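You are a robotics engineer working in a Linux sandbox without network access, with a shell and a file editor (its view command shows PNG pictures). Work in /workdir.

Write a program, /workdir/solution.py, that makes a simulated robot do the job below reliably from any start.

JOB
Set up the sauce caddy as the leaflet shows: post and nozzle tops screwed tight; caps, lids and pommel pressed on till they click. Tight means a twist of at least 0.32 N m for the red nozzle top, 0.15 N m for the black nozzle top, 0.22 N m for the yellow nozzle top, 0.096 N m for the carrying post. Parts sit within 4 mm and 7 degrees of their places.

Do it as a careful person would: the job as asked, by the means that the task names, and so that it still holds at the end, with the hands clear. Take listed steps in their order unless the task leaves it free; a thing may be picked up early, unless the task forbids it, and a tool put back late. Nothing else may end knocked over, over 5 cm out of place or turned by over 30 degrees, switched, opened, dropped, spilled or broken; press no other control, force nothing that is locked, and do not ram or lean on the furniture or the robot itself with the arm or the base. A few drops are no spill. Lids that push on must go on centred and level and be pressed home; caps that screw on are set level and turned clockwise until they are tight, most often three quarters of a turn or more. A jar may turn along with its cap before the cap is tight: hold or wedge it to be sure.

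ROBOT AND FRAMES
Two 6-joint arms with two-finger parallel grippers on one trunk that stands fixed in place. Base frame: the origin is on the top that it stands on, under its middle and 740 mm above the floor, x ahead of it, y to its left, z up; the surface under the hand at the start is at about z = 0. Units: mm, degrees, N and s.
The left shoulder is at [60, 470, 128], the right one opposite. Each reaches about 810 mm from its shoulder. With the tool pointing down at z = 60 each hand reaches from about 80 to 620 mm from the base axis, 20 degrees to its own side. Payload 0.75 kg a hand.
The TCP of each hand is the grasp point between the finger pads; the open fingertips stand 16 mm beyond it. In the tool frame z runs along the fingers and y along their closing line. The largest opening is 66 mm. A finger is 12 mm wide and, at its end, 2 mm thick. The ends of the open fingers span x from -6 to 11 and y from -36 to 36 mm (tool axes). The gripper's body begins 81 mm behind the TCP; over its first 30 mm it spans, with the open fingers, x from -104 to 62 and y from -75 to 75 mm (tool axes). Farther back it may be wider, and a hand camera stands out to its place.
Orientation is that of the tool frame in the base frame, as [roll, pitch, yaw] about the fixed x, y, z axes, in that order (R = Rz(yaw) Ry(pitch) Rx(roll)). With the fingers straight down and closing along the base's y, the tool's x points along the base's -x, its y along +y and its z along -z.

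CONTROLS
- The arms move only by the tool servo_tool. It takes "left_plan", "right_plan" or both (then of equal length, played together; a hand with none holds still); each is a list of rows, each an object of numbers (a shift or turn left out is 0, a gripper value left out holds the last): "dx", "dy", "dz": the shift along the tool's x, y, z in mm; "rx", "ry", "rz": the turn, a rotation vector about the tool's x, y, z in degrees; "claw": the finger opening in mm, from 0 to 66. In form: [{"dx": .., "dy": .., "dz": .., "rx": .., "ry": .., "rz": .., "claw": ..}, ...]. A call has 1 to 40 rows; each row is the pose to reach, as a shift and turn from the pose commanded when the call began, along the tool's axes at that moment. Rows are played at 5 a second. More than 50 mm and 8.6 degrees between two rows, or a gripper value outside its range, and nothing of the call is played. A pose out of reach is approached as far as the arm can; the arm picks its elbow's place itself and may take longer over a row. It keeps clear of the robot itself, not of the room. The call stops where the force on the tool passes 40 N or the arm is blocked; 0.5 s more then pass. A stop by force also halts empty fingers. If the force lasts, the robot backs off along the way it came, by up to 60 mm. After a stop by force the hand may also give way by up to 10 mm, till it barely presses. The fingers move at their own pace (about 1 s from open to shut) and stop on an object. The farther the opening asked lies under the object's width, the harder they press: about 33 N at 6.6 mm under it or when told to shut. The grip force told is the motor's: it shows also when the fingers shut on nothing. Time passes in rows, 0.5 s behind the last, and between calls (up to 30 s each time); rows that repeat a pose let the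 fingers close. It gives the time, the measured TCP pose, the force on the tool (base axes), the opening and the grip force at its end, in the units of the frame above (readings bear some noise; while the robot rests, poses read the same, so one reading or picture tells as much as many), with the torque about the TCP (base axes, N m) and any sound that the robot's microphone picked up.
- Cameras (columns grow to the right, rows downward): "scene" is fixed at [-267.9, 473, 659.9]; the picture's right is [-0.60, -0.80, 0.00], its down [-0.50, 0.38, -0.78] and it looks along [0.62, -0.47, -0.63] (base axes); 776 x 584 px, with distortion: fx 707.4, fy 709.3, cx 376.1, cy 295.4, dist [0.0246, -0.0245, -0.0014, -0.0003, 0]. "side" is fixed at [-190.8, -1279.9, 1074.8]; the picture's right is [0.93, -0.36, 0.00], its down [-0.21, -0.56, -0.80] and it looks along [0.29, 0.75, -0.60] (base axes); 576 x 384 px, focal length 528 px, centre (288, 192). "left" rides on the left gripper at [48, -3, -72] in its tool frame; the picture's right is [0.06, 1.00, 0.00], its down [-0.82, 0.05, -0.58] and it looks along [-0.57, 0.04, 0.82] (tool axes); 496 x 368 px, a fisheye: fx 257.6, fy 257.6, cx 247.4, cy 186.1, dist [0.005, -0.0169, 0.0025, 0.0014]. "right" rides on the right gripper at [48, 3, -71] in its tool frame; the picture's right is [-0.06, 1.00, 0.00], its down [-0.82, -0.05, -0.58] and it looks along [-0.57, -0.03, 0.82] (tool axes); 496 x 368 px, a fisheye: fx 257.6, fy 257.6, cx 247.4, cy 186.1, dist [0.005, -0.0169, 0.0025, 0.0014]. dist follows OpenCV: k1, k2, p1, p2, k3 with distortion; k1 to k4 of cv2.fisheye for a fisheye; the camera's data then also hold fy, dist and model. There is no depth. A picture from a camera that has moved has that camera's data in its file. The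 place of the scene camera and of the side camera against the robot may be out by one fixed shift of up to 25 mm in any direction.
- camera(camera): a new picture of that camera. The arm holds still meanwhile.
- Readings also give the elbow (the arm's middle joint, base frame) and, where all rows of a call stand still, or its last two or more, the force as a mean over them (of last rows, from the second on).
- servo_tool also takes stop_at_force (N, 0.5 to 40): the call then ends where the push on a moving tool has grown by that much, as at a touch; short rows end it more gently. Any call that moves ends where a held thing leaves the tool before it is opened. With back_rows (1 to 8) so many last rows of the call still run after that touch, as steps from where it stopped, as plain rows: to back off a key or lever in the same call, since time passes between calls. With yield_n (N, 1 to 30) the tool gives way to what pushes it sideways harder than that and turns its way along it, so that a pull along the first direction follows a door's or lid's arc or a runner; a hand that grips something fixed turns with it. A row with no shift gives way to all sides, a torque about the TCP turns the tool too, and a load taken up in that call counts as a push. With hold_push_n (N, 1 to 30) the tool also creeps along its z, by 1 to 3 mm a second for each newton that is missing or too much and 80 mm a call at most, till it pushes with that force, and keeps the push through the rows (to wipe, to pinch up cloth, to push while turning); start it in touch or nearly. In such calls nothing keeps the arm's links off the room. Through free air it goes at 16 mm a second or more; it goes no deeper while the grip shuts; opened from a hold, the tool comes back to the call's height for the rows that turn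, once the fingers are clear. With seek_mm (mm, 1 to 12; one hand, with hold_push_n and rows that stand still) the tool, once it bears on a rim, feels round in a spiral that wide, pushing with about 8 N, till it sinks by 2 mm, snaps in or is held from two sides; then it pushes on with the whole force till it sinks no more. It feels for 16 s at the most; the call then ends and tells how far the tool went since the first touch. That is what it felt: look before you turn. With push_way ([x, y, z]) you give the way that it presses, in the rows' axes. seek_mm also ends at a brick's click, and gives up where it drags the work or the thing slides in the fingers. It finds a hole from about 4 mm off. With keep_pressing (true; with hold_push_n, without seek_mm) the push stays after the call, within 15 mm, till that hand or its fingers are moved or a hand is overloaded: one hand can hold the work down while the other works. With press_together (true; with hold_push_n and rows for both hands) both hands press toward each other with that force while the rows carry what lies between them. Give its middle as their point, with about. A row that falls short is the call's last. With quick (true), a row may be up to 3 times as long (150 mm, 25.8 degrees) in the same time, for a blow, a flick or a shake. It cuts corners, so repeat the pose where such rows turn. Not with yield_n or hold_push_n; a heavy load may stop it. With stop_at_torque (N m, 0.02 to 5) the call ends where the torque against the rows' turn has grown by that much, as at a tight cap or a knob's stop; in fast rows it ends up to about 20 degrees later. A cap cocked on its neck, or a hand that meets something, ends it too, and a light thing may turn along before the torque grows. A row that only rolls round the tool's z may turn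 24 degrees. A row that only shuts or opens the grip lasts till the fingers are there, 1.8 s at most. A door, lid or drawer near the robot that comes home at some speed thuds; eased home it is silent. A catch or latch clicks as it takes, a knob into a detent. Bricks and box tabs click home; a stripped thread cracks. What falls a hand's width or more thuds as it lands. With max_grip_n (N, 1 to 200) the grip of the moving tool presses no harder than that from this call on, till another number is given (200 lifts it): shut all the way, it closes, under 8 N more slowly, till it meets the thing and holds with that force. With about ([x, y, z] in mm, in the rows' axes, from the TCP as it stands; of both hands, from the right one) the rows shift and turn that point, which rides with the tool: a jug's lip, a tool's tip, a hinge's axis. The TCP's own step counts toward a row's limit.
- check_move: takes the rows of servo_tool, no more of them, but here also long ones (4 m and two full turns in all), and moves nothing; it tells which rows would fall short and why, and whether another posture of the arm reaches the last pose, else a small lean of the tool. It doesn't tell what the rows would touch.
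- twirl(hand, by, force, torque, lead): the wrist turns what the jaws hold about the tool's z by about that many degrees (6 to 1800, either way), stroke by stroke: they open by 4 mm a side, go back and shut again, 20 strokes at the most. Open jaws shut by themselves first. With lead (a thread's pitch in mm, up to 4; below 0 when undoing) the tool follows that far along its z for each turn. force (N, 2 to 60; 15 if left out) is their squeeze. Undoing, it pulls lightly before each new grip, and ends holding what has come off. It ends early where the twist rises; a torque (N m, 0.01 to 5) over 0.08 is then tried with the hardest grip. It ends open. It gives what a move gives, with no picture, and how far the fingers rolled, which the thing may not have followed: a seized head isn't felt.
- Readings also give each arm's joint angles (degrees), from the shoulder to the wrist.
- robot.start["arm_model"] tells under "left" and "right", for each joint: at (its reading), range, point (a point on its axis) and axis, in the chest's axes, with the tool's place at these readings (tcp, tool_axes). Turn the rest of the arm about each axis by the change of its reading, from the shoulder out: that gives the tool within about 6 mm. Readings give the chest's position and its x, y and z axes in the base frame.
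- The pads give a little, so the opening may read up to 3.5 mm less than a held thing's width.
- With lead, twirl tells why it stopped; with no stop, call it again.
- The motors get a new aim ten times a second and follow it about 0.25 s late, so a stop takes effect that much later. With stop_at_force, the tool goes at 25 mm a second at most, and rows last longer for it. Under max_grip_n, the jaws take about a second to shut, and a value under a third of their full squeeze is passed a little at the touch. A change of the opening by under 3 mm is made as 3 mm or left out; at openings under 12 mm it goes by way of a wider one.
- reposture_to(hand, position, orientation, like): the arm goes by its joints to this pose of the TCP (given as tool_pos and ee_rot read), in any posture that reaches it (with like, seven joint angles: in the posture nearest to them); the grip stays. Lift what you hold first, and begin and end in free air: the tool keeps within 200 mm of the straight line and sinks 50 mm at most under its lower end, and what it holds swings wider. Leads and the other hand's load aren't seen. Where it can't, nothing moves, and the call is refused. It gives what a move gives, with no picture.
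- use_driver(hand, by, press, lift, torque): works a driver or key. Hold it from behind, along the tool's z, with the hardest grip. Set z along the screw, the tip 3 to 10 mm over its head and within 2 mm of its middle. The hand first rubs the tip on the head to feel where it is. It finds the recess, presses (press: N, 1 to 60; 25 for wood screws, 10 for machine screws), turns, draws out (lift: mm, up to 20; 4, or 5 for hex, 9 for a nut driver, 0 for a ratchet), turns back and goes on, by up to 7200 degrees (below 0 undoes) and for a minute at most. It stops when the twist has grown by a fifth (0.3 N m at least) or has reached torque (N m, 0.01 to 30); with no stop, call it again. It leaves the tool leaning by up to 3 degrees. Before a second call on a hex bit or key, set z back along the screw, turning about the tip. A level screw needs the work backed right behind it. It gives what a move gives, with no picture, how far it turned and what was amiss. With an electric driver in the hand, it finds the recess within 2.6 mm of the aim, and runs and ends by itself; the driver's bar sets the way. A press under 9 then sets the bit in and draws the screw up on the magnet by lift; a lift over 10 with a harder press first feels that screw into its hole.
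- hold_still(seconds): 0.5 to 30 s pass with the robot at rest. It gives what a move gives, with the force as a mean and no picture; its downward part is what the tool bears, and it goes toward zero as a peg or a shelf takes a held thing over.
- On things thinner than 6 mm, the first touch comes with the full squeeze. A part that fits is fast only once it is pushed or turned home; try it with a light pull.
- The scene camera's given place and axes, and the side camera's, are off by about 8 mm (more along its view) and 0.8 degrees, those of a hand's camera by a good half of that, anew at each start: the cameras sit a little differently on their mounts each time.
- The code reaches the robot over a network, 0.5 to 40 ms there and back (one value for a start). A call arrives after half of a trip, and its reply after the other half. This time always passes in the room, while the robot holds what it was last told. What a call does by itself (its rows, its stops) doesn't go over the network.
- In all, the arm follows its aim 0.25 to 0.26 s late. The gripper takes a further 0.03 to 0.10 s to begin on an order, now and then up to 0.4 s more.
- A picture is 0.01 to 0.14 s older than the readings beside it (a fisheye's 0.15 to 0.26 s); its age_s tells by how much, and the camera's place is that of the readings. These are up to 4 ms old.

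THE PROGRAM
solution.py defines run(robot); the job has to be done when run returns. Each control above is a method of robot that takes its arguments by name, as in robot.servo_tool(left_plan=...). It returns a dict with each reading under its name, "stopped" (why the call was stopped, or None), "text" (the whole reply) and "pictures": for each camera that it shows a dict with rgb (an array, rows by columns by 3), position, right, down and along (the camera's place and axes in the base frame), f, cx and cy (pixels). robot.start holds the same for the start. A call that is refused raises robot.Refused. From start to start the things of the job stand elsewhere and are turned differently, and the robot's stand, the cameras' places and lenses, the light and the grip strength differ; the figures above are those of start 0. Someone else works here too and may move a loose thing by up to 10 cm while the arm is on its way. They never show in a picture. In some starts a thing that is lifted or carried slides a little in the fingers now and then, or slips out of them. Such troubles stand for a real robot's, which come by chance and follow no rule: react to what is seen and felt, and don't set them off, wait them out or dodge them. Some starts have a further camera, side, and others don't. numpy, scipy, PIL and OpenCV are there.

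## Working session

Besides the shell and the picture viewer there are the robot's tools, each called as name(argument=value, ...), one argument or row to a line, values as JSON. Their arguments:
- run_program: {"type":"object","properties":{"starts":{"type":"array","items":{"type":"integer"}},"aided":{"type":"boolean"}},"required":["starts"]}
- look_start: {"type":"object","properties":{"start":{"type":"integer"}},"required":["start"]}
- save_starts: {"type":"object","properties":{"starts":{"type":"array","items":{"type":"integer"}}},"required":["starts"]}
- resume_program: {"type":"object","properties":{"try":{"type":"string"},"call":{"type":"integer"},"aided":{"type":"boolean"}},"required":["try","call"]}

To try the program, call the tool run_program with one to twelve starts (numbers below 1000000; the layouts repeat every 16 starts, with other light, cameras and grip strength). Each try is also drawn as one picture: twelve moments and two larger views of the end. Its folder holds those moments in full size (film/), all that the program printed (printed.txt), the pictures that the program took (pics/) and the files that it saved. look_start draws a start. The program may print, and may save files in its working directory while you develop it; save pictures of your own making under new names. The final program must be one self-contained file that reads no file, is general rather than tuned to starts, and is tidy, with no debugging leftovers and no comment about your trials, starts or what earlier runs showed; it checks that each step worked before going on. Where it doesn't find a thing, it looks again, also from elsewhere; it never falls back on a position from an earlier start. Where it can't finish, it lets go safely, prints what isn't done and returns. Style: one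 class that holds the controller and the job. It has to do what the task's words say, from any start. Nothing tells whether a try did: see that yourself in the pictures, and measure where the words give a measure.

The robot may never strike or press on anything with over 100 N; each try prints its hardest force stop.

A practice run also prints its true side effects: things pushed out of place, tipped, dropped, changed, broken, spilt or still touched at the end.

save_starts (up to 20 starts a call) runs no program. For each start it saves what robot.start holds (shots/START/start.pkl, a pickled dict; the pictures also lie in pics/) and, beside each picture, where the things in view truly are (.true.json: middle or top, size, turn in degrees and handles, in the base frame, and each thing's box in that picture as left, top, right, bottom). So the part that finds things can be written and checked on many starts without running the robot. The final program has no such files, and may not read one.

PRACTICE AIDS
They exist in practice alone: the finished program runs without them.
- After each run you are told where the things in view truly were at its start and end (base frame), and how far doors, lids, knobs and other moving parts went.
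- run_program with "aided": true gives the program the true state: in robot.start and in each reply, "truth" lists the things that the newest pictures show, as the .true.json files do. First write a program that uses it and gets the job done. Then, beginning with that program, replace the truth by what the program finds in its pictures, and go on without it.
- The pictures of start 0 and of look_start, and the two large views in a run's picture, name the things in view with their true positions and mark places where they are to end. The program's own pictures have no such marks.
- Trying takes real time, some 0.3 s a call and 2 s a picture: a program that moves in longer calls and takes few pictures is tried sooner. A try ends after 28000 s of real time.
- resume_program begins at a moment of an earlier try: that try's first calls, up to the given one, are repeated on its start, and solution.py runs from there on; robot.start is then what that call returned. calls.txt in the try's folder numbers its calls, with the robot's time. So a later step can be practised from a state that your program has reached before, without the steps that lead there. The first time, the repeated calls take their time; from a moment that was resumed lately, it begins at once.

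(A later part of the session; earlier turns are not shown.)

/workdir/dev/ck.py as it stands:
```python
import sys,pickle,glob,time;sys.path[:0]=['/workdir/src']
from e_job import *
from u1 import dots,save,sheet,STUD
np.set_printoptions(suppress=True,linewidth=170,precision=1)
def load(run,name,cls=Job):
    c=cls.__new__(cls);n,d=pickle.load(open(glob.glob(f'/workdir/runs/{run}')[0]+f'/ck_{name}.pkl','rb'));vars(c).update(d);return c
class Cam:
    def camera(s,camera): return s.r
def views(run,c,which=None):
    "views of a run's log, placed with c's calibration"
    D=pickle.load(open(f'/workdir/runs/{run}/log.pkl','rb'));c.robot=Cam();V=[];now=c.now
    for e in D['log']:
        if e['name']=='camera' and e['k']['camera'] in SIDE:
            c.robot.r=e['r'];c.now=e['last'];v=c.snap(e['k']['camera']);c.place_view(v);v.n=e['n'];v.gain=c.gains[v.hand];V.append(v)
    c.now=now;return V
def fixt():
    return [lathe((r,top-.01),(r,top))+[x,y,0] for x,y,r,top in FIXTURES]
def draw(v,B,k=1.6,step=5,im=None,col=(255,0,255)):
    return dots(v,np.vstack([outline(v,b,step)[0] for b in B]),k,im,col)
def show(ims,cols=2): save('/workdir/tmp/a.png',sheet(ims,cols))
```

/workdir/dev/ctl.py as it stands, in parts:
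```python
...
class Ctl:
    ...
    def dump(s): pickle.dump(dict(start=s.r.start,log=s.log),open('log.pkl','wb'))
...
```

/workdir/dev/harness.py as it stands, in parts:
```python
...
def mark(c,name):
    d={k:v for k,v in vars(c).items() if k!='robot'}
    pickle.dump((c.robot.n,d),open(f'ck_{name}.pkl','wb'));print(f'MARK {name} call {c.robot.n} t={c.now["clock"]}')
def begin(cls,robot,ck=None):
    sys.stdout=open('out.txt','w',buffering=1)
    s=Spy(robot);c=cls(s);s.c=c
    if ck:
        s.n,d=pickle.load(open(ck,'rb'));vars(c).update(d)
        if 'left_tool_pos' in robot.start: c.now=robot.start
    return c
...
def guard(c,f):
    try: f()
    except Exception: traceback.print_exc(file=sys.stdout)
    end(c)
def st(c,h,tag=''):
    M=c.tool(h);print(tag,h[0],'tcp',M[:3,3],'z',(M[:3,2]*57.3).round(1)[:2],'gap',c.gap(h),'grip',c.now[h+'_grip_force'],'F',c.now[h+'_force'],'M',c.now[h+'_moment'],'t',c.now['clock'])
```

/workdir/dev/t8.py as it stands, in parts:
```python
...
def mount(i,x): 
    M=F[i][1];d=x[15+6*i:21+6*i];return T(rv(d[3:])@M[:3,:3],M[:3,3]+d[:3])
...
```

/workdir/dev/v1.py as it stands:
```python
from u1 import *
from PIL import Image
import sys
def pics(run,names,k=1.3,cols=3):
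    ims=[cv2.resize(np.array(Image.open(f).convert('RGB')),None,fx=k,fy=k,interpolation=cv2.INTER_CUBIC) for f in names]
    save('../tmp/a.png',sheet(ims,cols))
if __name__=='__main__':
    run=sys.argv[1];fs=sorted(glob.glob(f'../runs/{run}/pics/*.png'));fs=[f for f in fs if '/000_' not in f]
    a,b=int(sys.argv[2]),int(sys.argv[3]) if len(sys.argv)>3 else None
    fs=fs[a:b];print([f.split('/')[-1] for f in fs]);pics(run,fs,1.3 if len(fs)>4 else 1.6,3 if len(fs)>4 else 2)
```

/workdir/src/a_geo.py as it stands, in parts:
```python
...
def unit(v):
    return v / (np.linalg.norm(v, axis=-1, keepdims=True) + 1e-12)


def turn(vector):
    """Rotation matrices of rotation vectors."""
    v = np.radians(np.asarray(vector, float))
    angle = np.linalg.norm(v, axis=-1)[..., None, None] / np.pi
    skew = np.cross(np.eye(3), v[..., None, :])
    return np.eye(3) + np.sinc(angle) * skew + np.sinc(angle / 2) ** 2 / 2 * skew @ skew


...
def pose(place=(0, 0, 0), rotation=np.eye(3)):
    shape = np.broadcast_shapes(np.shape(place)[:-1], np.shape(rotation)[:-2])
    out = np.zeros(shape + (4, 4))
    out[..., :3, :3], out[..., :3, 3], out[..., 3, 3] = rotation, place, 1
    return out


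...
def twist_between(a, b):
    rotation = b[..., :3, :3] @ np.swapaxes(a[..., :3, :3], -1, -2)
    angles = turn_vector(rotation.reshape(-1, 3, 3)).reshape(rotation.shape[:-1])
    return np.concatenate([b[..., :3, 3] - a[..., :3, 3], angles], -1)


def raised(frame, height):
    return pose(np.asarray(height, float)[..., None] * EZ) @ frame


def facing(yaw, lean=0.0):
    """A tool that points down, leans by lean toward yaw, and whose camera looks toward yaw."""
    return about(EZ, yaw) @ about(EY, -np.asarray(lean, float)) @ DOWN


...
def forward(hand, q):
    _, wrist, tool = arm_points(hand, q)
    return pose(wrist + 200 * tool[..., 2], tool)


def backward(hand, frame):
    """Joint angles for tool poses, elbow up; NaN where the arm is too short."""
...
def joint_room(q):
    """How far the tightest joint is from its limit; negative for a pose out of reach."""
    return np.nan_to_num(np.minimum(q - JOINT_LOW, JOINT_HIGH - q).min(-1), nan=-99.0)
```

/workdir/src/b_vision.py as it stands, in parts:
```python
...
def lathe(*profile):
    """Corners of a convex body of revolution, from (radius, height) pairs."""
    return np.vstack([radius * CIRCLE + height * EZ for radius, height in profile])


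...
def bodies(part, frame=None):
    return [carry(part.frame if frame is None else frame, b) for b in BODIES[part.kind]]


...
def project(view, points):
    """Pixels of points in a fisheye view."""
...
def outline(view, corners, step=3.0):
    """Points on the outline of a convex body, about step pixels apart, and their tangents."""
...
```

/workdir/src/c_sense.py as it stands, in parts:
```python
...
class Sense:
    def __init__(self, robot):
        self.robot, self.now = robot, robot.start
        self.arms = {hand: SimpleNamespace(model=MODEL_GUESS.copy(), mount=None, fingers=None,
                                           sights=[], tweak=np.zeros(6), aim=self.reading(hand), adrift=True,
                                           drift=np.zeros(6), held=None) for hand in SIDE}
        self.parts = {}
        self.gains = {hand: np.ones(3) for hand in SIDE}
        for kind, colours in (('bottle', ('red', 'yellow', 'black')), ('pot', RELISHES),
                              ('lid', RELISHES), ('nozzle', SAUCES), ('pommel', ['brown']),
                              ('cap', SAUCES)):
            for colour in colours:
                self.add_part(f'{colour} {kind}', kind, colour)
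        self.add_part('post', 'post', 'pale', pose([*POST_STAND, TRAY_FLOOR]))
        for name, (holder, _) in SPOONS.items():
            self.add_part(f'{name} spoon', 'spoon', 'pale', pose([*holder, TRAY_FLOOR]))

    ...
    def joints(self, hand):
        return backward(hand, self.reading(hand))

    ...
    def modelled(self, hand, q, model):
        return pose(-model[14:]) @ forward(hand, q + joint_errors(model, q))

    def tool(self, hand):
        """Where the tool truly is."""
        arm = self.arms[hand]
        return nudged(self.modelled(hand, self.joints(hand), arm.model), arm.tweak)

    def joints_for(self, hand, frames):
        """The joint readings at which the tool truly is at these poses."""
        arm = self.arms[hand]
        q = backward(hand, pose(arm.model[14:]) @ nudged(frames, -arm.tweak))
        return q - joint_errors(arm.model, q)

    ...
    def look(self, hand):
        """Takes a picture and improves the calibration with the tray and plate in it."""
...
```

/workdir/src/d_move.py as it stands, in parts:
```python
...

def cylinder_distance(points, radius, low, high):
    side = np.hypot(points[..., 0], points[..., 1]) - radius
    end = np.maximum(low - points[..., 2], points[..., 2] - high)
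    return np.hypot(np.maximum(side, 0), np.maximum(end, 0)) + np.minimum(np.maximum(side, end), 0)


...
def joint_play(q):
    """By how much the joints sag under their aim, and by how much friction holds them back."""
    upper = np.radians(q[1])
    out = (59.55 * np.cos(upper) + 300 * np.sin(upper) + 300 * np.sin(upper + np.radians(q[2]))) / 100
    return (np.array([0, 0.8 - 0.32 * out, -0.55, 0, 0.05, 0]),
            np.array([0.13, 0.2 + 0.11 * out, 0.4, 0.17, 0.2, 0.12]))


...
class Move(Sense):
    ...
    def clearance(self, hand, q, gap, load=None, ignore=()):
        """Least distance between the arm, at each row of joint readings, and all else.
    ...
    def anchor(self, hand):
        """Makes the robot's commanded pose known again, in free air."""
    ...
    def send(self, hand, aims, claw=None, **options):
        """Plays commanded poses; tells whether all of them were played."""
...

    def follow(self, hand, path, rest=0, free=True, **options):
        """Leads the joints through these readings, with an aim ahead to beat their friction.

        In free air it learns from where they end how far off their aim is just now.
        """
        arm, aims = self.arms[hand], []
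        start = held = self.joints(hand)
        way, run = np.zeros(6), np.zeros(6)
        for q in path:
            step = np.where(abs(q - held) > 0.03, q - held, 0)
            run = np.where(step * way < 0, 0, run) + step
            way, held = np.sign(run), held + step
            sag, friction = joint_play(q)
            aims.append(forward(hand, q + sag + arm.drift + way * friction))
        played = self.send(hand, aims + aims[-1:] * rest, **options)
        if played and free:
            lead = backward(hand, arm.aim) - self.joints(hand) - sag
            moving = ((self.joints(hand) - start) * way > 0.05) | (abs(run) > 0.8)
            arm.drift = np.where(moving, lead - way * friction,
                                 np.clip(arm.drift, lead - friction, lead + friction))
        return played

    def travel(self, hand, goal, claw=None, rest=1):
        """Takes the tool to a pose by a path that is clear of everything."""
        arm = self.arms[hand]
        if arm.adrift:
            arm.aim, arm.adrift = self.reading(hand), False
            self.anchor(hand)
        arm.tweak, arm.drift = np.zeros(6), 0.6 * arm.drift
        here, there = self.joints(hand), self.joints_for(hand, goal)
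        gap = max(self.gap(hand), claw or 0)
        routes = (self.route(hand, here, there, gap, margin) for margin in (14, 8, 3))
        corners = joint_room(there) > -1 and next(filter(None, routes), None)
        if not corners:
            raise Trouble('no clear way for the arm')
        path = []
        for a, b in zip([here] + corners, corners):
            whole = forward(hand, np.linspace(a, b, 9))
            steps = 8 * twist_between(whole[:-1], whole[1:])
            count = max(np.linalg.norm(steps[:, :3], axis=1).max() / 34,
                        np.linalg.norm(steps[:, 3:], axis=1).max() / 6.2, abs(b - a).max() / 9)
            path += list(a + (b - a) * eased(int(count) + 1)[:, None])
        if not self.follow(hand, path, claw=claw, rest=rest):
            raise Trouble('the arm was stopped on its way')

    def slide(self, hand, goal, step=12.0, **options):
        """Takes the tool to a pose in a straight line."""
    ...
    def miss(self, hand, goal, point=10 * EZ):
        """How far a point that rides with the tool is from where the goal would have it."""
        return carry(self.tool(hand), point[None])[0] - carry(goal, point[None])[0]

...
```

View /workdir/tmp/a.png

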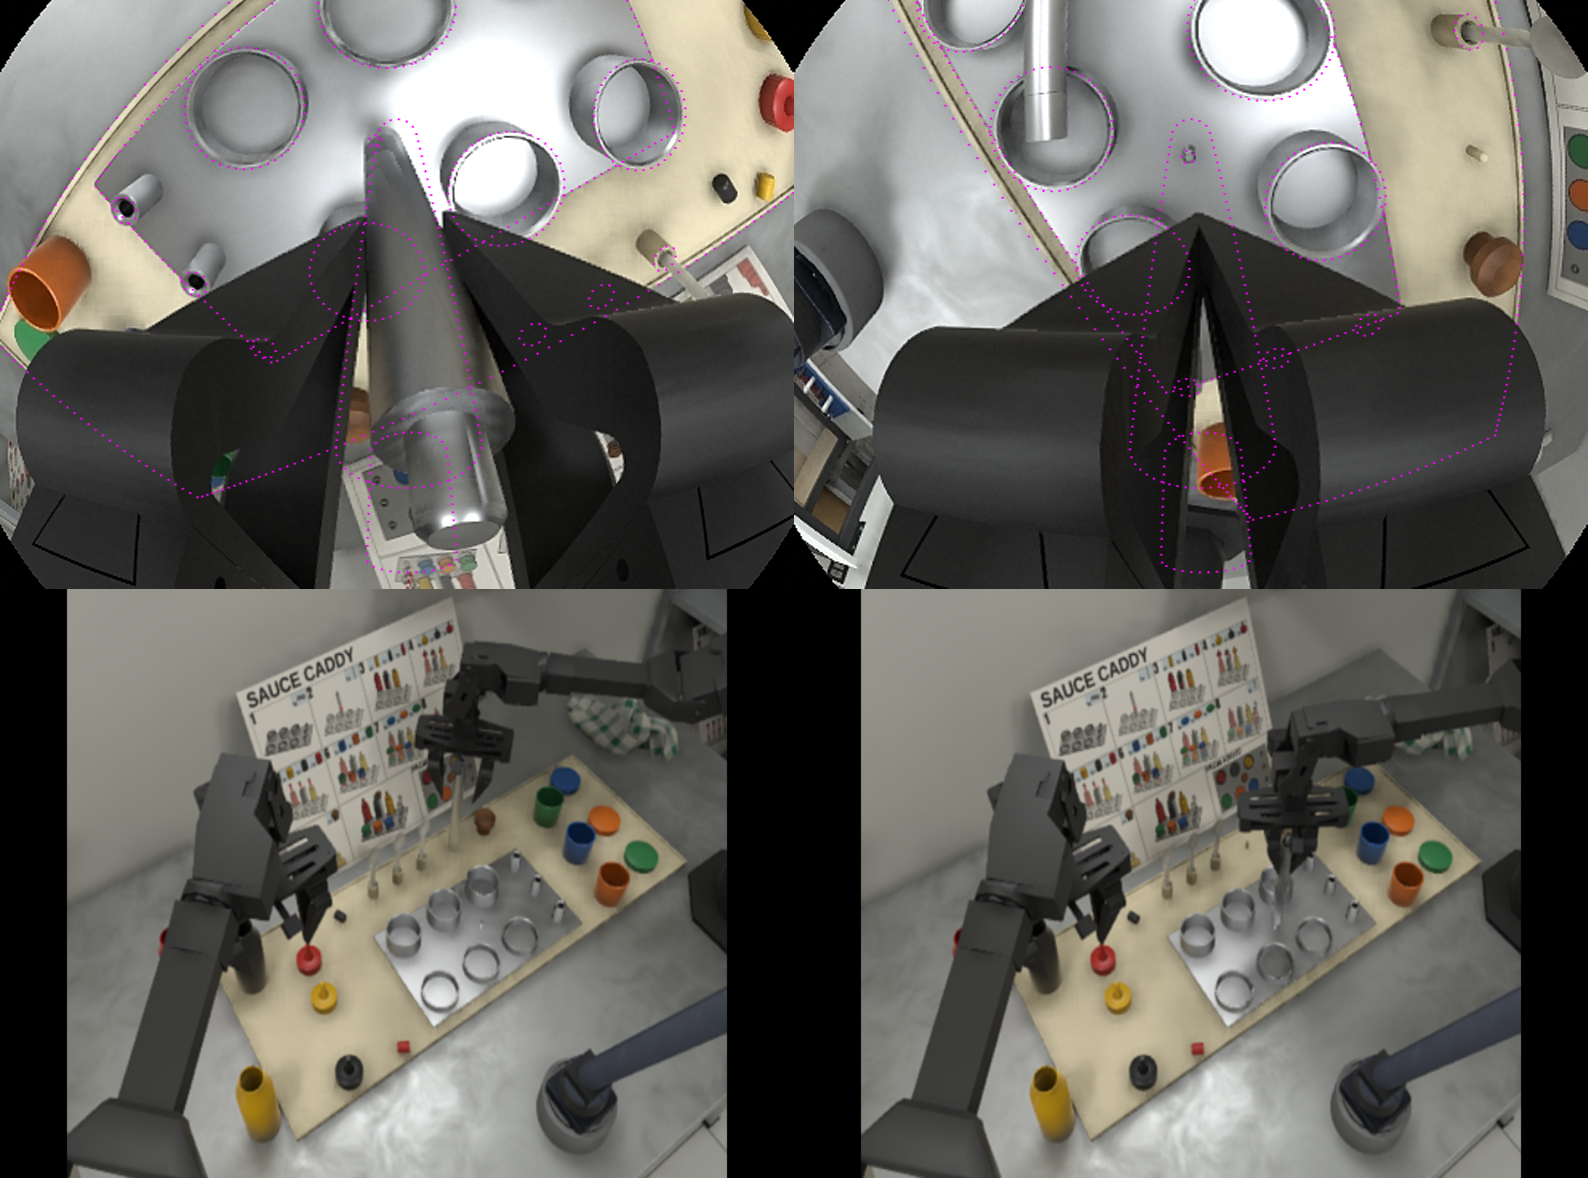

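```bash
cd /workdir/dev; cat >> ck.py <<'E'
def zoom(v,X,half=30,k=8,B=(),step=3):
    u=project(v,np.array(X,float)[None])[0];A=np.array([[k,0,-(u[0]-half)*k],[0,k,-(u[1]-half)*k]])
    im=cv2.warpAffine(v.rgb,A,(int(2*half*k),)*2,flags=cv2.INTER_CUBIC)
    for b in B:
        for p in (project(v,outline(v,b,step)[0])-u+half)*k:
            if abs(p).max()<5000: cv2.circle(im,(int(p[0]*16),int(p[1]*16)),16,(255,0,255),-1,cv2.LINE_AA,4)
    return im
E
cat > v4.py <<'E'
from ck import *
from PIL import Image
c=load('016_start4','down');V=views('016_start4',c);v=V[1]
ims=[zoom(v,[0,0,20],20,12,[lathe((3,12),(3,26.5))]),zoom(v,[150,-55,15],20,12,[lathe((2.5,9),(2.5,25))+[150,-55,0]])]
V2=views('013_start4',c)
ims+=[zoom(w,[0,0,20],10,24,[lathe((3,12),(3,26.5))],1.5) for w in (V2[0],V2[2],V2[6],V2[8])]
show(ims,3)
E
python v4.py; ls ../runs/005_start4/pics
```

```text
000_left.json
000_left.png
000_right.json
000_right.png
000_scene.json
000_scene.png
000_side.json
000_side.png
005_right.json
005_right.png
007_right.json
007_right.png
009_right.json
009_right.png
014_right.json
014_right.png
017_right.json
017_right.png
020_right.json
020_right.png
025_right.json
025_right.png
030_right.json
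030_right.png
035_left.json
035_left.png
036_right.json
036_right.png
038_right.json
038_right.png
039_left.json
039_left.png
046_left.json
046_left.png
051_left.json
051_left.png
054_left.json
054_left.png
058_left.json
058_left.png
060_left.json
060_left.png
```

View /workdir/tmp/a.png

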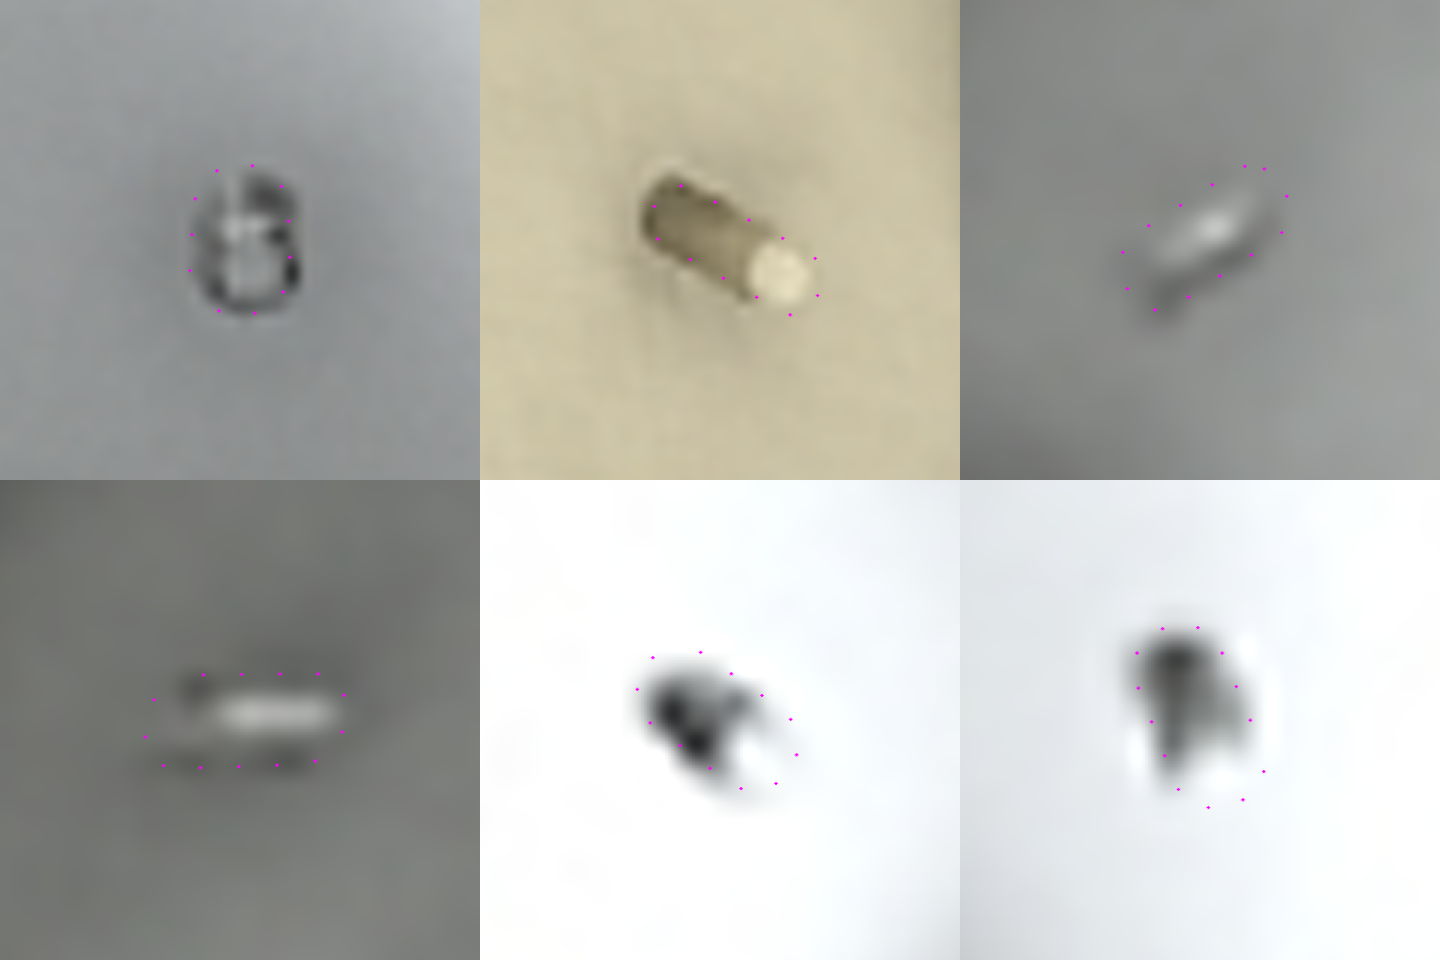

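```bash
cd /workdir/dev; cat > v4.py <<'E'
from ck import *
np.set_printoptions(precision=2)
c=load('015_start4','over');h='right';aim=c.arms[h].aim
D=pickle.load(open('../runs/016_start4/log.pkl','rb'))
def J(h,q):
    t=twist_between(forward(h,q),forward(h,q+.01*np.eye(6)))/np.radians(.01);t[:,:3]/=1000;t[:,3:]=np.radians(t[:,3:]);return t
def row(r):
    c.now=r;q=c.joints(h);print('lead',backward(h,aim)-q,'tau',-J(h,q)@np.r_[r[h+'_force'],r[h+'_moment']],'q',q)
row(c.now)
for e in D['log']:
    if e['name']=='servo_tool':
        r=e['k'][h+'_plan'][-1];aim=aim@pose([r['dx'],r['dy'],r['dz']],turn([r['rx'],r['ry'],r['rz']]));row(e['r'])
E
python v4.py
```

```text
lead [ 0.28 -0.32 -1.22  0.26 -0.21 -0.28] tau [-0.09 -2.07 -4.73 -0.02 -2.98 -0.01] q [63.04 22.54 73.37 -2.19 83.15 94.57]
lead [ 0.26 -0.24 -0.22 -0.06  0.04 -0.12] tau [ 0.44  3.03  2.03  0.13 -0.08 -0.04] q [63.07 22.66 73.56 -2.02 82.43 94.29]
lead [ 0.25 -0.18  0.26 -0.22 -0.4   0.1 ] tau [-0.11  4.61  4.35 -0.04  0.8  -0.  ] q [63.08 22.67 73.54 -2.03 82.33 94.3 ]
lead [ 0.25  0.13  0.31 -0.18 -0.26  0.09] tau [-0.04  6.54  6.02 -0.07  1.12 -0.02] q [63.08 22.44 73.95 -2.07 81.66 94.31]
lead [ 0.3   0.3   0.6  -0.26 -0.42  0.15] tau [-0.27  7.3   6.4  -0.14  0.98  0.02] q [63.03 22.35 74.1  -1.99 81.29 94.26]
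lead [ 0.29  0.61  0.68 -0.23 -0.5   0.13] tau [ 0.46  8.44  6.96  0.19  0.87 -0.02] q [63.04 22.14 74.46 -2.01 80.84 94.27]
lead [ 0.28  0.87  0.82 -0.2  -0.5   0.12] tau [ 0.    9.75  7.64 -0.    0.71 -0.05] q [63.05 21.97 74.75 -2.04 80.32 94.29]
lead [ 0.24  1.1   0.93 -0.17 -0.46  0.07] tau [-0.17 10.92  8.16 -0.1   0.62 -0.02] q [63.09 21.84 75.06 -2.07 79.75 94.34]
```

```bash
cd /workdir
cat > solution.py <<'E'
import sys; sys.path[:0]=['/workdir/src','/workdir/dev']
from e_job import *
from harness import *
def run(robot):
    c=begin(Job,robot,'/workdir/runs/015_start4/ck_over.pkl')
    def f():
        h=c.h;T1=c.T1;p=c.parts['post'];foot=p.in_hand[:3,3]
        c.send(h,[c.arms[h].aim]*3,hold_push_n=6,seek_mm=4);print(c.miss(h,T1,foot),end='');st(c,h);c.look(h);mark(c,'seek')
        c.send(h,[c.arms[h].aim]*3);print(c.miss(h,T1,foot),end='');st(c,h)
    guard(c,f)
E
```

```text
(no output)
```

resume_program(
  try="015_start4",
  call=47,
)

```text
start 4: the program ran to its end; ended at 82 s after 3 calls; force stops 0; side effects: caddy post is still touched; picture: runs/017_start4/film.png
truly, at the start (base frame, mm): red squeeze bottle middle [456.0, 384.0, 57.0], turned 64.0 degrees; black squeeze bottle middle [407.0, 295.0, 66.0], turned -90.0 degrees; yellow squeeze bottle middle [223.0, 368.0, 57.0], turned 129.0 degrees; green relish pot middle [385.0, -294.0, 31.0], turned 19.0 degrees; relish spoon middle [427.0, 60.0, 60.0], turned -90.0 degrees; orange relish pot middle [209.0, -277.0, 31.0], turned 119.0 degrees; relish spoon middle [427.0, 10.0, 60.0], turned -90.0 degrees; blue relish pot middle [298.0, -287.0, 31.0], turned 21.0 degrees; relish spoon middle [427.0, -40.0, 60.0], turned -90.0 degrees; red nozzle top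 middle [381.0, 209.0, 31.0], turned 64.0 degrees; red tip cap middle [193.0, 155.0, 16.0], turned 167.0 degrees; black nozzle top middle [207.0, 239.0, 31.0], turned -56.0 degrees; black tip cap middle [419.0, 130.0, 16.0], turned 92.0 degrees; yellow nozzle top middle [317.0, 218.0, 31.0], turned -90.0 degrees; yellow tip cap middle [438.0, 176.0, 16.0], turned 1.0 degrees; green pot lid middle [227.0, -375.0, 15.0], turned -90.0 degrees
truly, at the end (base frame, mm): red squeeze bottle middle [456.0, 384.0, 57.0], turned 64.0 degrees; black squeeze bottle middle [407.0, 295.0, 66.0], turned -90.0 degrees; yellow squeeze bottle middle [223.0, 368.0, 57.0], turned 129.0 degrees; green relish pot middle [385.0, -294.0, 31.0], turned 19.0 degrees; relish spoon middle [427.0, 60.0, 60.0], turned -90.0 degrees; orange relish pot middle [209.0, -277.0, 31.0], turned 119.0 degrees; relish spoon middle [427.0, 10.0, 60.0], turned -90.0 degrees; blue relish pot middle [298.0, -287.0, 31.0], turned 21.0 degrees; relish spoon middle [427.0, -40.0, 60.0], turned -90.0 degrees; red nozzle top middle [381.0, 209.0, 31.0], turned 64.0 degrees; red tip cap middle [191.0, 156.0, 16.0], turned 150.0 degrees; black nozzle top middle [207.0, 239.0, 31.0], turned -56.0 degrees; black tip cap middle [418.0, 132.0, 16.0], turned 114.0 degrees; yellow nozzle top middle [317.0, 218.0, 31.0], turned -90.0 degrees; yellow tip cap middle [439.0, 178.0, 16.0], turned 68.0 degrees; green pot lid middle [227.0, -375.0, 15.0], turned -90.0 degrees
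```

```bash
cd /workdir/runs; cat 017_start4/out.txt; cd ../dev; python v1.py 017_start4 -1
```

```text
   [48 servo_tool] the right tool went since the first touch: [-8.0, 4.4, -3.1]
[-4.7 12.8 13.7] r tcp [ -4.4   8.4 144.2] z [0.8 2. ] gap 16.6 grip 33.4 F [-6.2, -9.8, 9.4] M [-0.05, 0.0, -0.03] t 81.2
MARK seek call 49 t=81.2
[-4.6 12.8 13.6] r tcp [ -4.3   8.4 144.1] z [0.8 2.1] gap 16.6 grip 32.5 F [-6.6, -10.6, 9.1] M [-0.04, 0.01, -0.05] t 82.4
MARK end call 50 t=82.4
['064_right.png']
```

```bash
cd /workdir/dev; cat > v4.py <<'E'
from ck import *
c=load('015_start4','over');p=c.parts['post'];V=views('017_start4',c)
show([draw(v,bodies(p,v.tool@p.in_hand)+fixt()+[TRAY,PLATE],2.2) for i,v in enumerate(V)],1)
E
python v4.py
```

```text
(no output)
```

View /workdir/tmp/a.png

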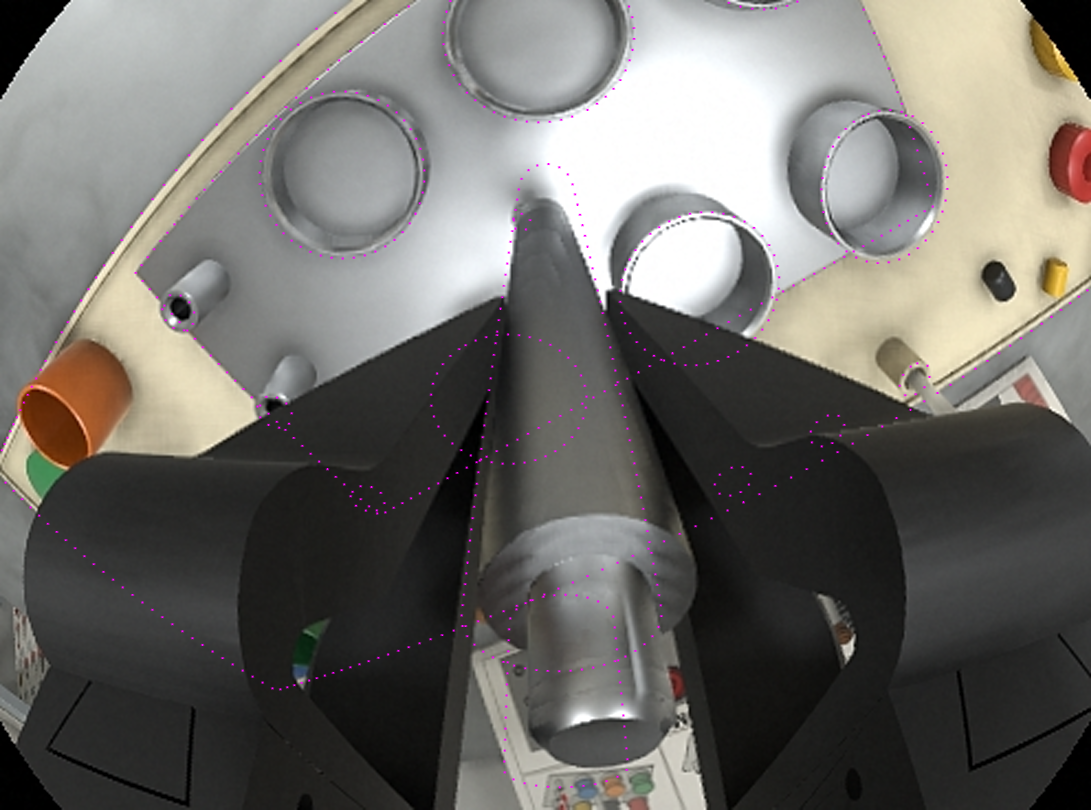

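```bash
cd /workdir/dev; cat >> harness.py <<'E'
def sideview(c,h,target,dist,yaws,leans,minclear=6):
    "tool pose whose camera has target ~18 deg above its axis"
    import e_job as J
    best=None
    for l in leans:
        for y in yaws:
            R=J.facing(y,l);T=J.pose(np.array(target,float)-R@(c.arms[h].mount[:3,3]+dist*J.unit(np.array([-.25,0,1]))),R)
            q=c.joints_for(h,T)
            if J.joint_room(q)>0 and c.clearance(h,q[None],66)[0]>minclear: print('sideview',y,l);return T
E
cat > v4.py <<'E'
from ck import *
from harness import sideview
c=load('015_start4','over')
for d in (130,150,170,200):
    print(d,sideview(c,'left',[0,0,26],d,(-90,-100,-80,-110,-70,-60,-45),(65,58,50,42,35)))
E
python v4.py
```

```text
130 None
150 None
sideview -90 65
170 [[-0.   1.   0.   2.2]
 [ 0.4  0.  -0.9 81.9]
 [-0.9  0.  -0.4 69.9]
 [ 0.   0.   0.   1. ]]
sideview -90 65
200 [[ -0.    1.    0.    2.2]
 [  0.4   0.   -0.9 111.3]
 [ -0.9   0.   -0.4  75.6]
 [  0.    0.    0.    1. ]]
```

```bash
cd /workdir/src; python - <<'E'
s=open('d_move.py').read()
a=s.index('    def follow');b=s.index('    def travel')
s=s[:a]+'''    def follow(self, hand, path, rest=0, free=True, strain=0.0, **options):
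        """Leads the joints through these readings, with an aim ahead to beat their friction.

        In free air it learns from where they end how far off their aim is just now.
        """
        arm, aims = self.arms[hand], []
        start = held = self.joints(hand)
        way, run = arm.way * [0, 0.8, 0.8, 0, 0, 0], np.zeros(6)
        for q in path:
            step = np.where(abs(q - held) > 0.02, q - held, 0)
            run = np.where(step * run < 0, 0, run) + step
            way, held = np.where(run, np.sign(run), way), held + step
            sag, friction = joint_play(q)
            aims.append(forward(hand, q + sag + arm.drift + way * friction + strain))
        played, arm.way = self.send(hand, aims + aims[-1:] * rest, **options), np.sign(way)
        if played and free:
            lead, moved = backward(hand, arm.aim) - self.joints(hand) - sag, self.joints(hand) - start
            arm.drift = np.where((moved * way > 0.05) | (abs(run) > 0.8),
                                 lead - np.sign(way) * friction,
                                 np.clip(arm.drift, lead - friction, lead + friction))
        return played

    def steer(self, hand, goal, point, joints, force=(0, 0, 0), **options):
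        """One step of some joints that takes a point on the tool to where the goal has it."""
        q, model, spot = self.joints(hand), self.arms[hand].model, pose(point)
        here = self.modelled(hand, q, model) @ spot
        levers = twist_between(here, self.modelled(hand, q + 0.01 * np.eye(6), model) @ spot) / 0.01
        weights = np.array([1, 1, 1 if 1 in joints else 0, 0.1, 0.1, 0.05])
        error = twist_between(self.tool(hand) @ spot, goal @ spot)
        q[joints] += np.linalg.lstsq((levers[joints] * weights).T, error * weights, rcond=None)[0]
        strain = np.degrees(levers[:, :3] @ force) / 1000 / STIFFNESS
        return self.follow(hand, [q], strain=strain, **options)

'''+s[b:]
s=s.replace('''def cylinder_distance''','''STIFFNESS = np.array([0.75, 5.0, 4.4, 0.18, 0.65, 0.18])  # N m a degree
LEVEL, PLUNGE = [0, 4], [1, 2]  # the joints that shift the tool sideways, and up or down


def cylinder_distance''',1).replace("20)])\n\n\nSTIFF","20)])\nSTIFF")
open('d_move.py','w').write(s)
s=open('c_sense.py').read()
s=s.replace("drift=np.zeros(6)","drift=np.zeros(6), way=np.zeros(6)")
open('c_sense.py','w').write(s)
s=open('../dev/harness.py').read()
s=s.replace("        if 'left_tool_pos' in","        for a in c.arms.values(): vars(a).setdefault('way',np.zeros(6))\n        if 'left_tool_pos' in")
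open('../dev/harness.py','w').write(s)
E
cd ..; cat > solution.py <<'E'
import sys; sys.path[:0]=['/workdir/src','/workdir/dev']
from e_job import *
from harness import *
def run(robot):
    c=begin(Job,robot,'/workdir/runs/015_start4/ck_over.pkl')
    def f():
        h=c.h;T1=c.T1;p=c.parts['post'];foot=p.in_hand[:3,3]
        c.travel('left',sideview(c,'left',[0,0,26],170,(-90,),(65,)),rest=2);c.look('left');mark(c,'side')
        for off in ((0,0),(0,-1.3),(1.1,.6),(-1.1,.6)):
            G=pose([*off,0])@T1;print('off',off)
            c.slide(h,raised(G,27));c.slide(h,raised(G,20.5),2);print(c.miss(h,T1,foot),end=' ')
            for i in range(8):
                if np.linalg.norm(c.miss(h,G,foot)[:2])<.45: break
                c.steer(h,G,foot,LEVEL);print(c.miss(h,T1,foot),end=' ')
            print()
            for i in range(4):
                c.steer(h,raised(G,c.miss(h,T1,foot)[2]-2),foot,PLUNGE,force=np.array([0,0,-2.*(i>1)]),free=False);print(c.miss(h,T1,foot),end='');st(c,h)
            c.look('left')
            if c.miss(h,T1,foot)[2]<14: break
        c.look(h)
    guard(c,f)
E
```

```text
(no output)
```

resume_program(
  try="015_start4",
  call=47,
)

```text
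start 4: the program ran to its end; ended at 111 s after 54 calls; force stops 0; side effects: caddy post is still touched; picture: runs/018_start4/film.png
truly, at the start (base frame, mm): red squeeze bottle middle [456.0, 384.0, 57.0], turned 64.0 degrees; black squeeze bottle middle [407.0, 295.0, 66.0], turned -90.0 degrees; yellow squeeze bottle middle [223.0, 368.0, 57.0], turned 129.0 degrees; green relish pot middle [385.0, -294.0, 31.0], turned 19.0 degrees; relish spoon middle [427.0, 60.0, 60.0], turned -90.0 degrees; orange relish pot middle [209.0, -277.0, 31.0], turned 119.0 degrees; relish spoon middle [427.0, 10.0, 60.0], turned -90.0 degrees; blue relish pot middle [298.0, -287.0, 31.0], turned 21.0 degrees; relish spoon middle [427.0, -40.0, 60.0], turned -90.0 degrees; red nozzle top middle [381.0, 209.0, 31.0], turned 64.0 degrees; red tip cap middle [193.0, 155.0, 16.0], turned 167.0 degrees; black nozzle top middle [207.0, 239.0, 31.0], turned -56.0 degrees; black tip cap middle [419.0, 130.0, 16.0], turned 92.0 degrees; yellow nozzle top middle [317.0, 218.0, 31.0], turned -90.0 degrees; yellow tip cap middle [438.0, 176.0, 16.0], turned 1.0 degrees; green pot lid middle [227.0, -375.0, 15.0], turned -90.0 degrees
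truly, at the end (base frame, mm): red squeeze bottle middle [456.0, 384.0, 57.0], turned 64.0 degrees; black squeeze bottle middle [407.0, 295.0, 66.0], turned -90.0 degrees; yellow squeeze bottle middle [223.0, 368.0, 57.0], turned 129.0 degrees; green relish pot middle [385.0, -294.0, 31.0], turned 19.0 degrees; relish spoon middle [427.0, 60.0, 60.0], turned -90.0 degrees; orange relish pot middle [209.0, -277.0, 31.0], turned 119.0 degrees; relish spoon middle [427.0, 10.0, 60.0], turned -90.0 degrees; blue relish pot middle [298.0, -287.0, 31.0], turned 21.0 degrees; relish spoon middle [427.0, -40.0, 60.0], turned -90.0 degrees; red nozzle top middle [381.0, 209.0, 31.0], turned 64.0 degrees; red tip cap middle [191.0, 156.0, 16.0], turned 150.0 degrees; black nozzle top middle [207.0, 239.0, 31.0], turned -56.0 degrees; black tip cap middle [418.0, 132.0, 16.0], turned 114.0 degrees; yellow nozzle top middle [317.0, 218.0, 31.0], turned -90.0 degrees; yellow tip cap middle [439.0, 178.0, 16.0], turned 68.0 degrees; green pot lid middle [227.0, -375.0, 15.0], turned -90.0 degrees
```

```bash
cd /workdir/runs; cat 018_start4/out.txt; cd ../dev; cat > v4.py <<'E'
from ck import *
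c=load('018_start4','end');p=c.parts['post'];V=views('018_start4',c)
show([draw(V[0],fixt()+[TRAY,PLATE],1.3)]+[zoom(v,[0,0,30],36,6.6,[lathe((3,12),(3,26.5))],5) for v in V if v.hand=='left'],3)
E
python v4.py
```

```text
sideview -90 65
MARK side call 49 t=73.3
off (0, 0)
[-0.4  1.7 22.4] [-1.   0.2 22.2] [-0.6 -1.1 21.8] [ 0.4 -0.4 21.6] [ 0.6 -0.1 21.6] [-0.3  0.8 21.4] [ 0.1 -0.  21.3] 
[ 1.   0.5 22.7] r tcp [  2.9   0.1 153.2] z [0.  0.1] gap 16.6 grip 33.2 F [-7.1, -13.1, -4.6] M [0.0, 0.05, -0.02] t 80.4
[ 1.6  0.9 22.6] r tcp [  3.2   0.5 153.2] z [0.2 0.1] gap 16.6 grip 32.7 F [2.2, 4.0, 3.2] M [-0.27, 0.22, 0.01] t 81.1
[ 1.3  0.7 21.2] r tcp [  3.1   0.6 151.8] z [ 0.1 -0.1] gap 16.6 grip 32.7 F [-0.4, -1.2, 2.8] M [-0.02, 0.07, 0.01] t 81.8
[ 0.5 -0.5 19.2] r tcp [  2.6  -0.1 149.7] z [-0.1 -0.3] gap 16.6 grip 33.1 F [2.1, 4.3, 4.2] M [-0.25, 0.2, -0.01] t 82.7
off (0, -1.3)
[ 2.  -0.1 23. ] [-0.3 -2.1 22.9] [-0.3 -2.5 22.6] [-1.  -1.8 22.4] [ 0.6  0.4 22.2] [ 0.4 -2.4 22.1] [-0.7 -2.4 22.2] [ 0.1  0.2 22.3] [ 0.6  0.1 22.3] 
[-0.3 -1.  22.1] r tcp [  1.3  -1.5 152.7] z [0.2 0.1] gap 16.6 grip 33.3 F [0.6, 1.1, 1.1] M [0.19, -0.02, 0.0] t 91.3
[-0.1 -1.8 22. ] r tcp [  1.4  -2.  152.6] z [ 0.2 -0. ] gap 16.6 grip 33.0 F [-3.0, -4.6, -2.9] M [-0.15, 0.17, 0.01] t 92.1
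[-0.3 -2.4 21.6] r tcp [  1.4  -2.2 152.2] z [ 0.1 -0.2] gap 16.6 grip 33.0 F [-6.1, -13.1, -4.9] M [0.3, -0.07, 0.02] t 92.8
[ 0.1 -1.6 20.8] r tcp [  1.8  -1.4 151.4] z [ 0.1 -0.2] gap 16.6 grip 33.1 F [-7.1, -14.1, -5.1] M [0.33, -0.07, 0.01] t 93.5
off (1.1, 0.6)
[ 2.1  1.6 20.8] [-0.1 -0.2 19.8] [ 0.1 -0.8 19.8] [ 1.9  0.8 19.9] [ 1.3  1.2 19.8] [ 1.3  1.8 19.7] [ 1.9  0.6 19.6] [ 1.8  0.3 19.6] [ 1.6  0.  19.6] 
[ 4.   3.6 23. ] r tcp [  4.3   2.3 153.5] z [0.8 0.5] gap 16.6 grip 33.0 F [-5.9, -12.5, -4.8] M [0.02, 0.08, 0.02] t 102.4
[ 3.6  3.2 24.8] r tcp [  3.6   1.9 155.4] z [0.9 0.5] gap 16.6 grip 32.5 F [7.8, 15.9, 1.3] M [-0.23, 0.02, 0.04] t 103.3
[ 3.3  3.4 25.6] r tcp [  3.    1.7 156.2] z [1.  0.7] gap 16.6 grip 32.5 F [9.0, 15.6, -0.2] M [0.1, 0.03, 0.02] t 104.0
[ 3.3  3.3 25.7] r tcp [  3.    1.6 156.3] z [1.  0.7] gap 16.6 grip 33.1 F [7.6, 15.1, 0.8] M [0.14, 0.02, 0.04] t 104.7
off (-1.1, 0.6)
[-1.5  3.8 23.1] [-1.3  0.6 22. ] 
[-0.9  0.3 21.4] r tcp [  1.7  -0.  152. ] z [-0.3  0.1] gap 16.6 grip 33.2 F [-6.9, -13.9, -5.6] M [0.32, -0.06, 0.02] t 108.7
[-0.7  0.6 21.4] r tcp [  1.9   0.2 152. ] z [-0.3  0.1] gap 16.6 grip 33.2 F [-6.5, -14.1, -5.6] M [0.33, -0.07, 0.02] t 109.4
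[-1.6 -1.  17.6] r tcp [  1.6   0.1 148.2] z [-0.6 -0.6] gap 16.6 grip 32.7 F [-7.4, -14.3, -5.8] M [0.31, -0.1, -0.01] t 110.2
[-2.8 -0.5 15.1] r tcp [  0.7   1.  145.6] z [-0.8 -0.8] gap 16.6 grip 33.0 F [-7.2, -13.6, -3.5] M [0.1, 0.11, 0.06] t 110.9
MARK end call 101 t=110.9
```

View /workdir/tmp/a.png

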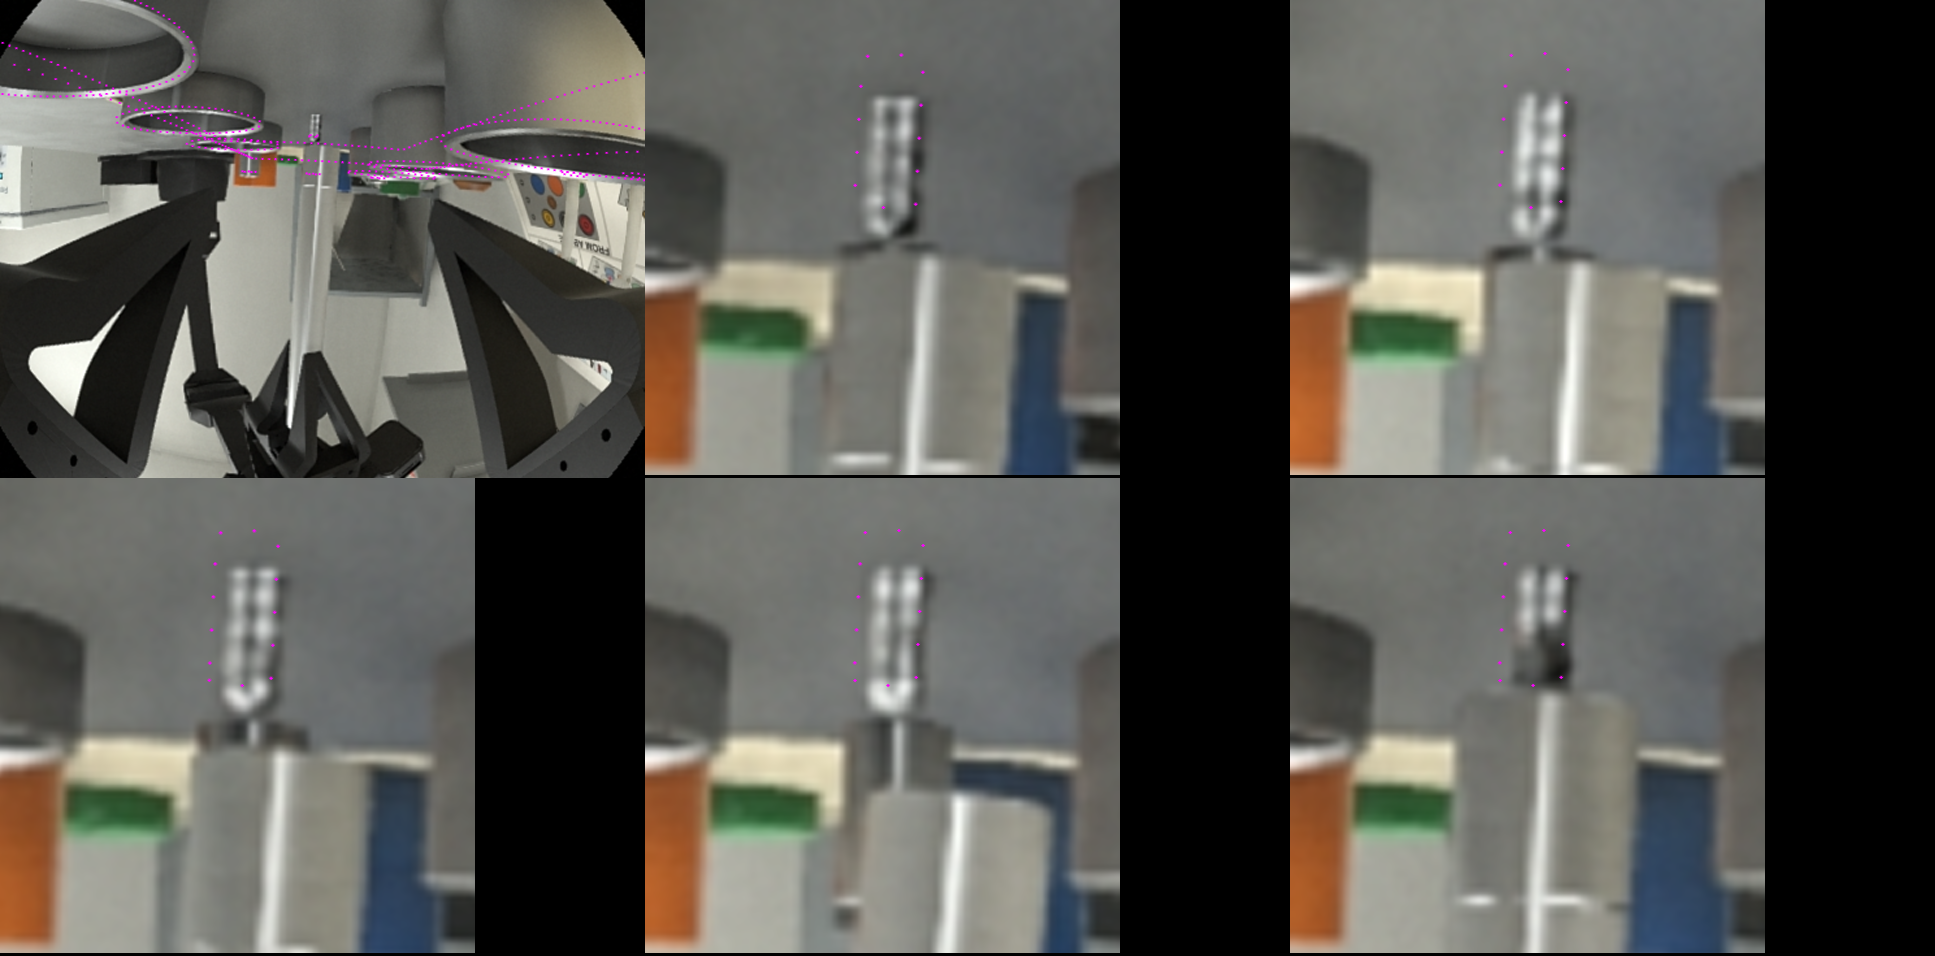

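```bash
cd /workdir
cat > solution.py <<'E'
import sys; sys.path[:0]=['/workdir/src','/workdir/dev']
from e_job import *
from harness import *
def run(robot):
    c=begin(Job,robot)
    def f():
        h='left';c.anchor(h)
        T=pose([290,90,230],DOWN);q=backward(h,T);c.send(h,[T,T])
        out=[]
        def go(tag,qs,**k):
            c.send(h,[forward(h,x) for x in qs],**k);out.append((tag,qs[-1].copy(),c.joints(h),c.now[h+'_force']+c.now[h+'_moment'],c.now['clock']))
        s=np.array([1,1,-1,1,1,1.]);s/=np.linalg.norm(twist_between(forward(h,q),forward(h,q+.01*s))[:3])*100;print(s*100)
        q=q-s*60;go('-',[q-s*30]*2);go('-',list(np.linspace(q-s*30,q,15)))
        for tag,step,n,rows in (('a',.05,14,20),('b',.1,14,10),('c',.2,14,5),('d',.4,14,3),('e',1,14,1),('f',.1,14,20)):
            for i in range(n):
                q0=q;q=q+s*step*rows;go(tag,list(np.linspace(q0,q,rows+1)[1:]))
        pickle.dump(out,open('id.pkl','wb'))
    guard(c,f)
E
```

```text
(no output)
```

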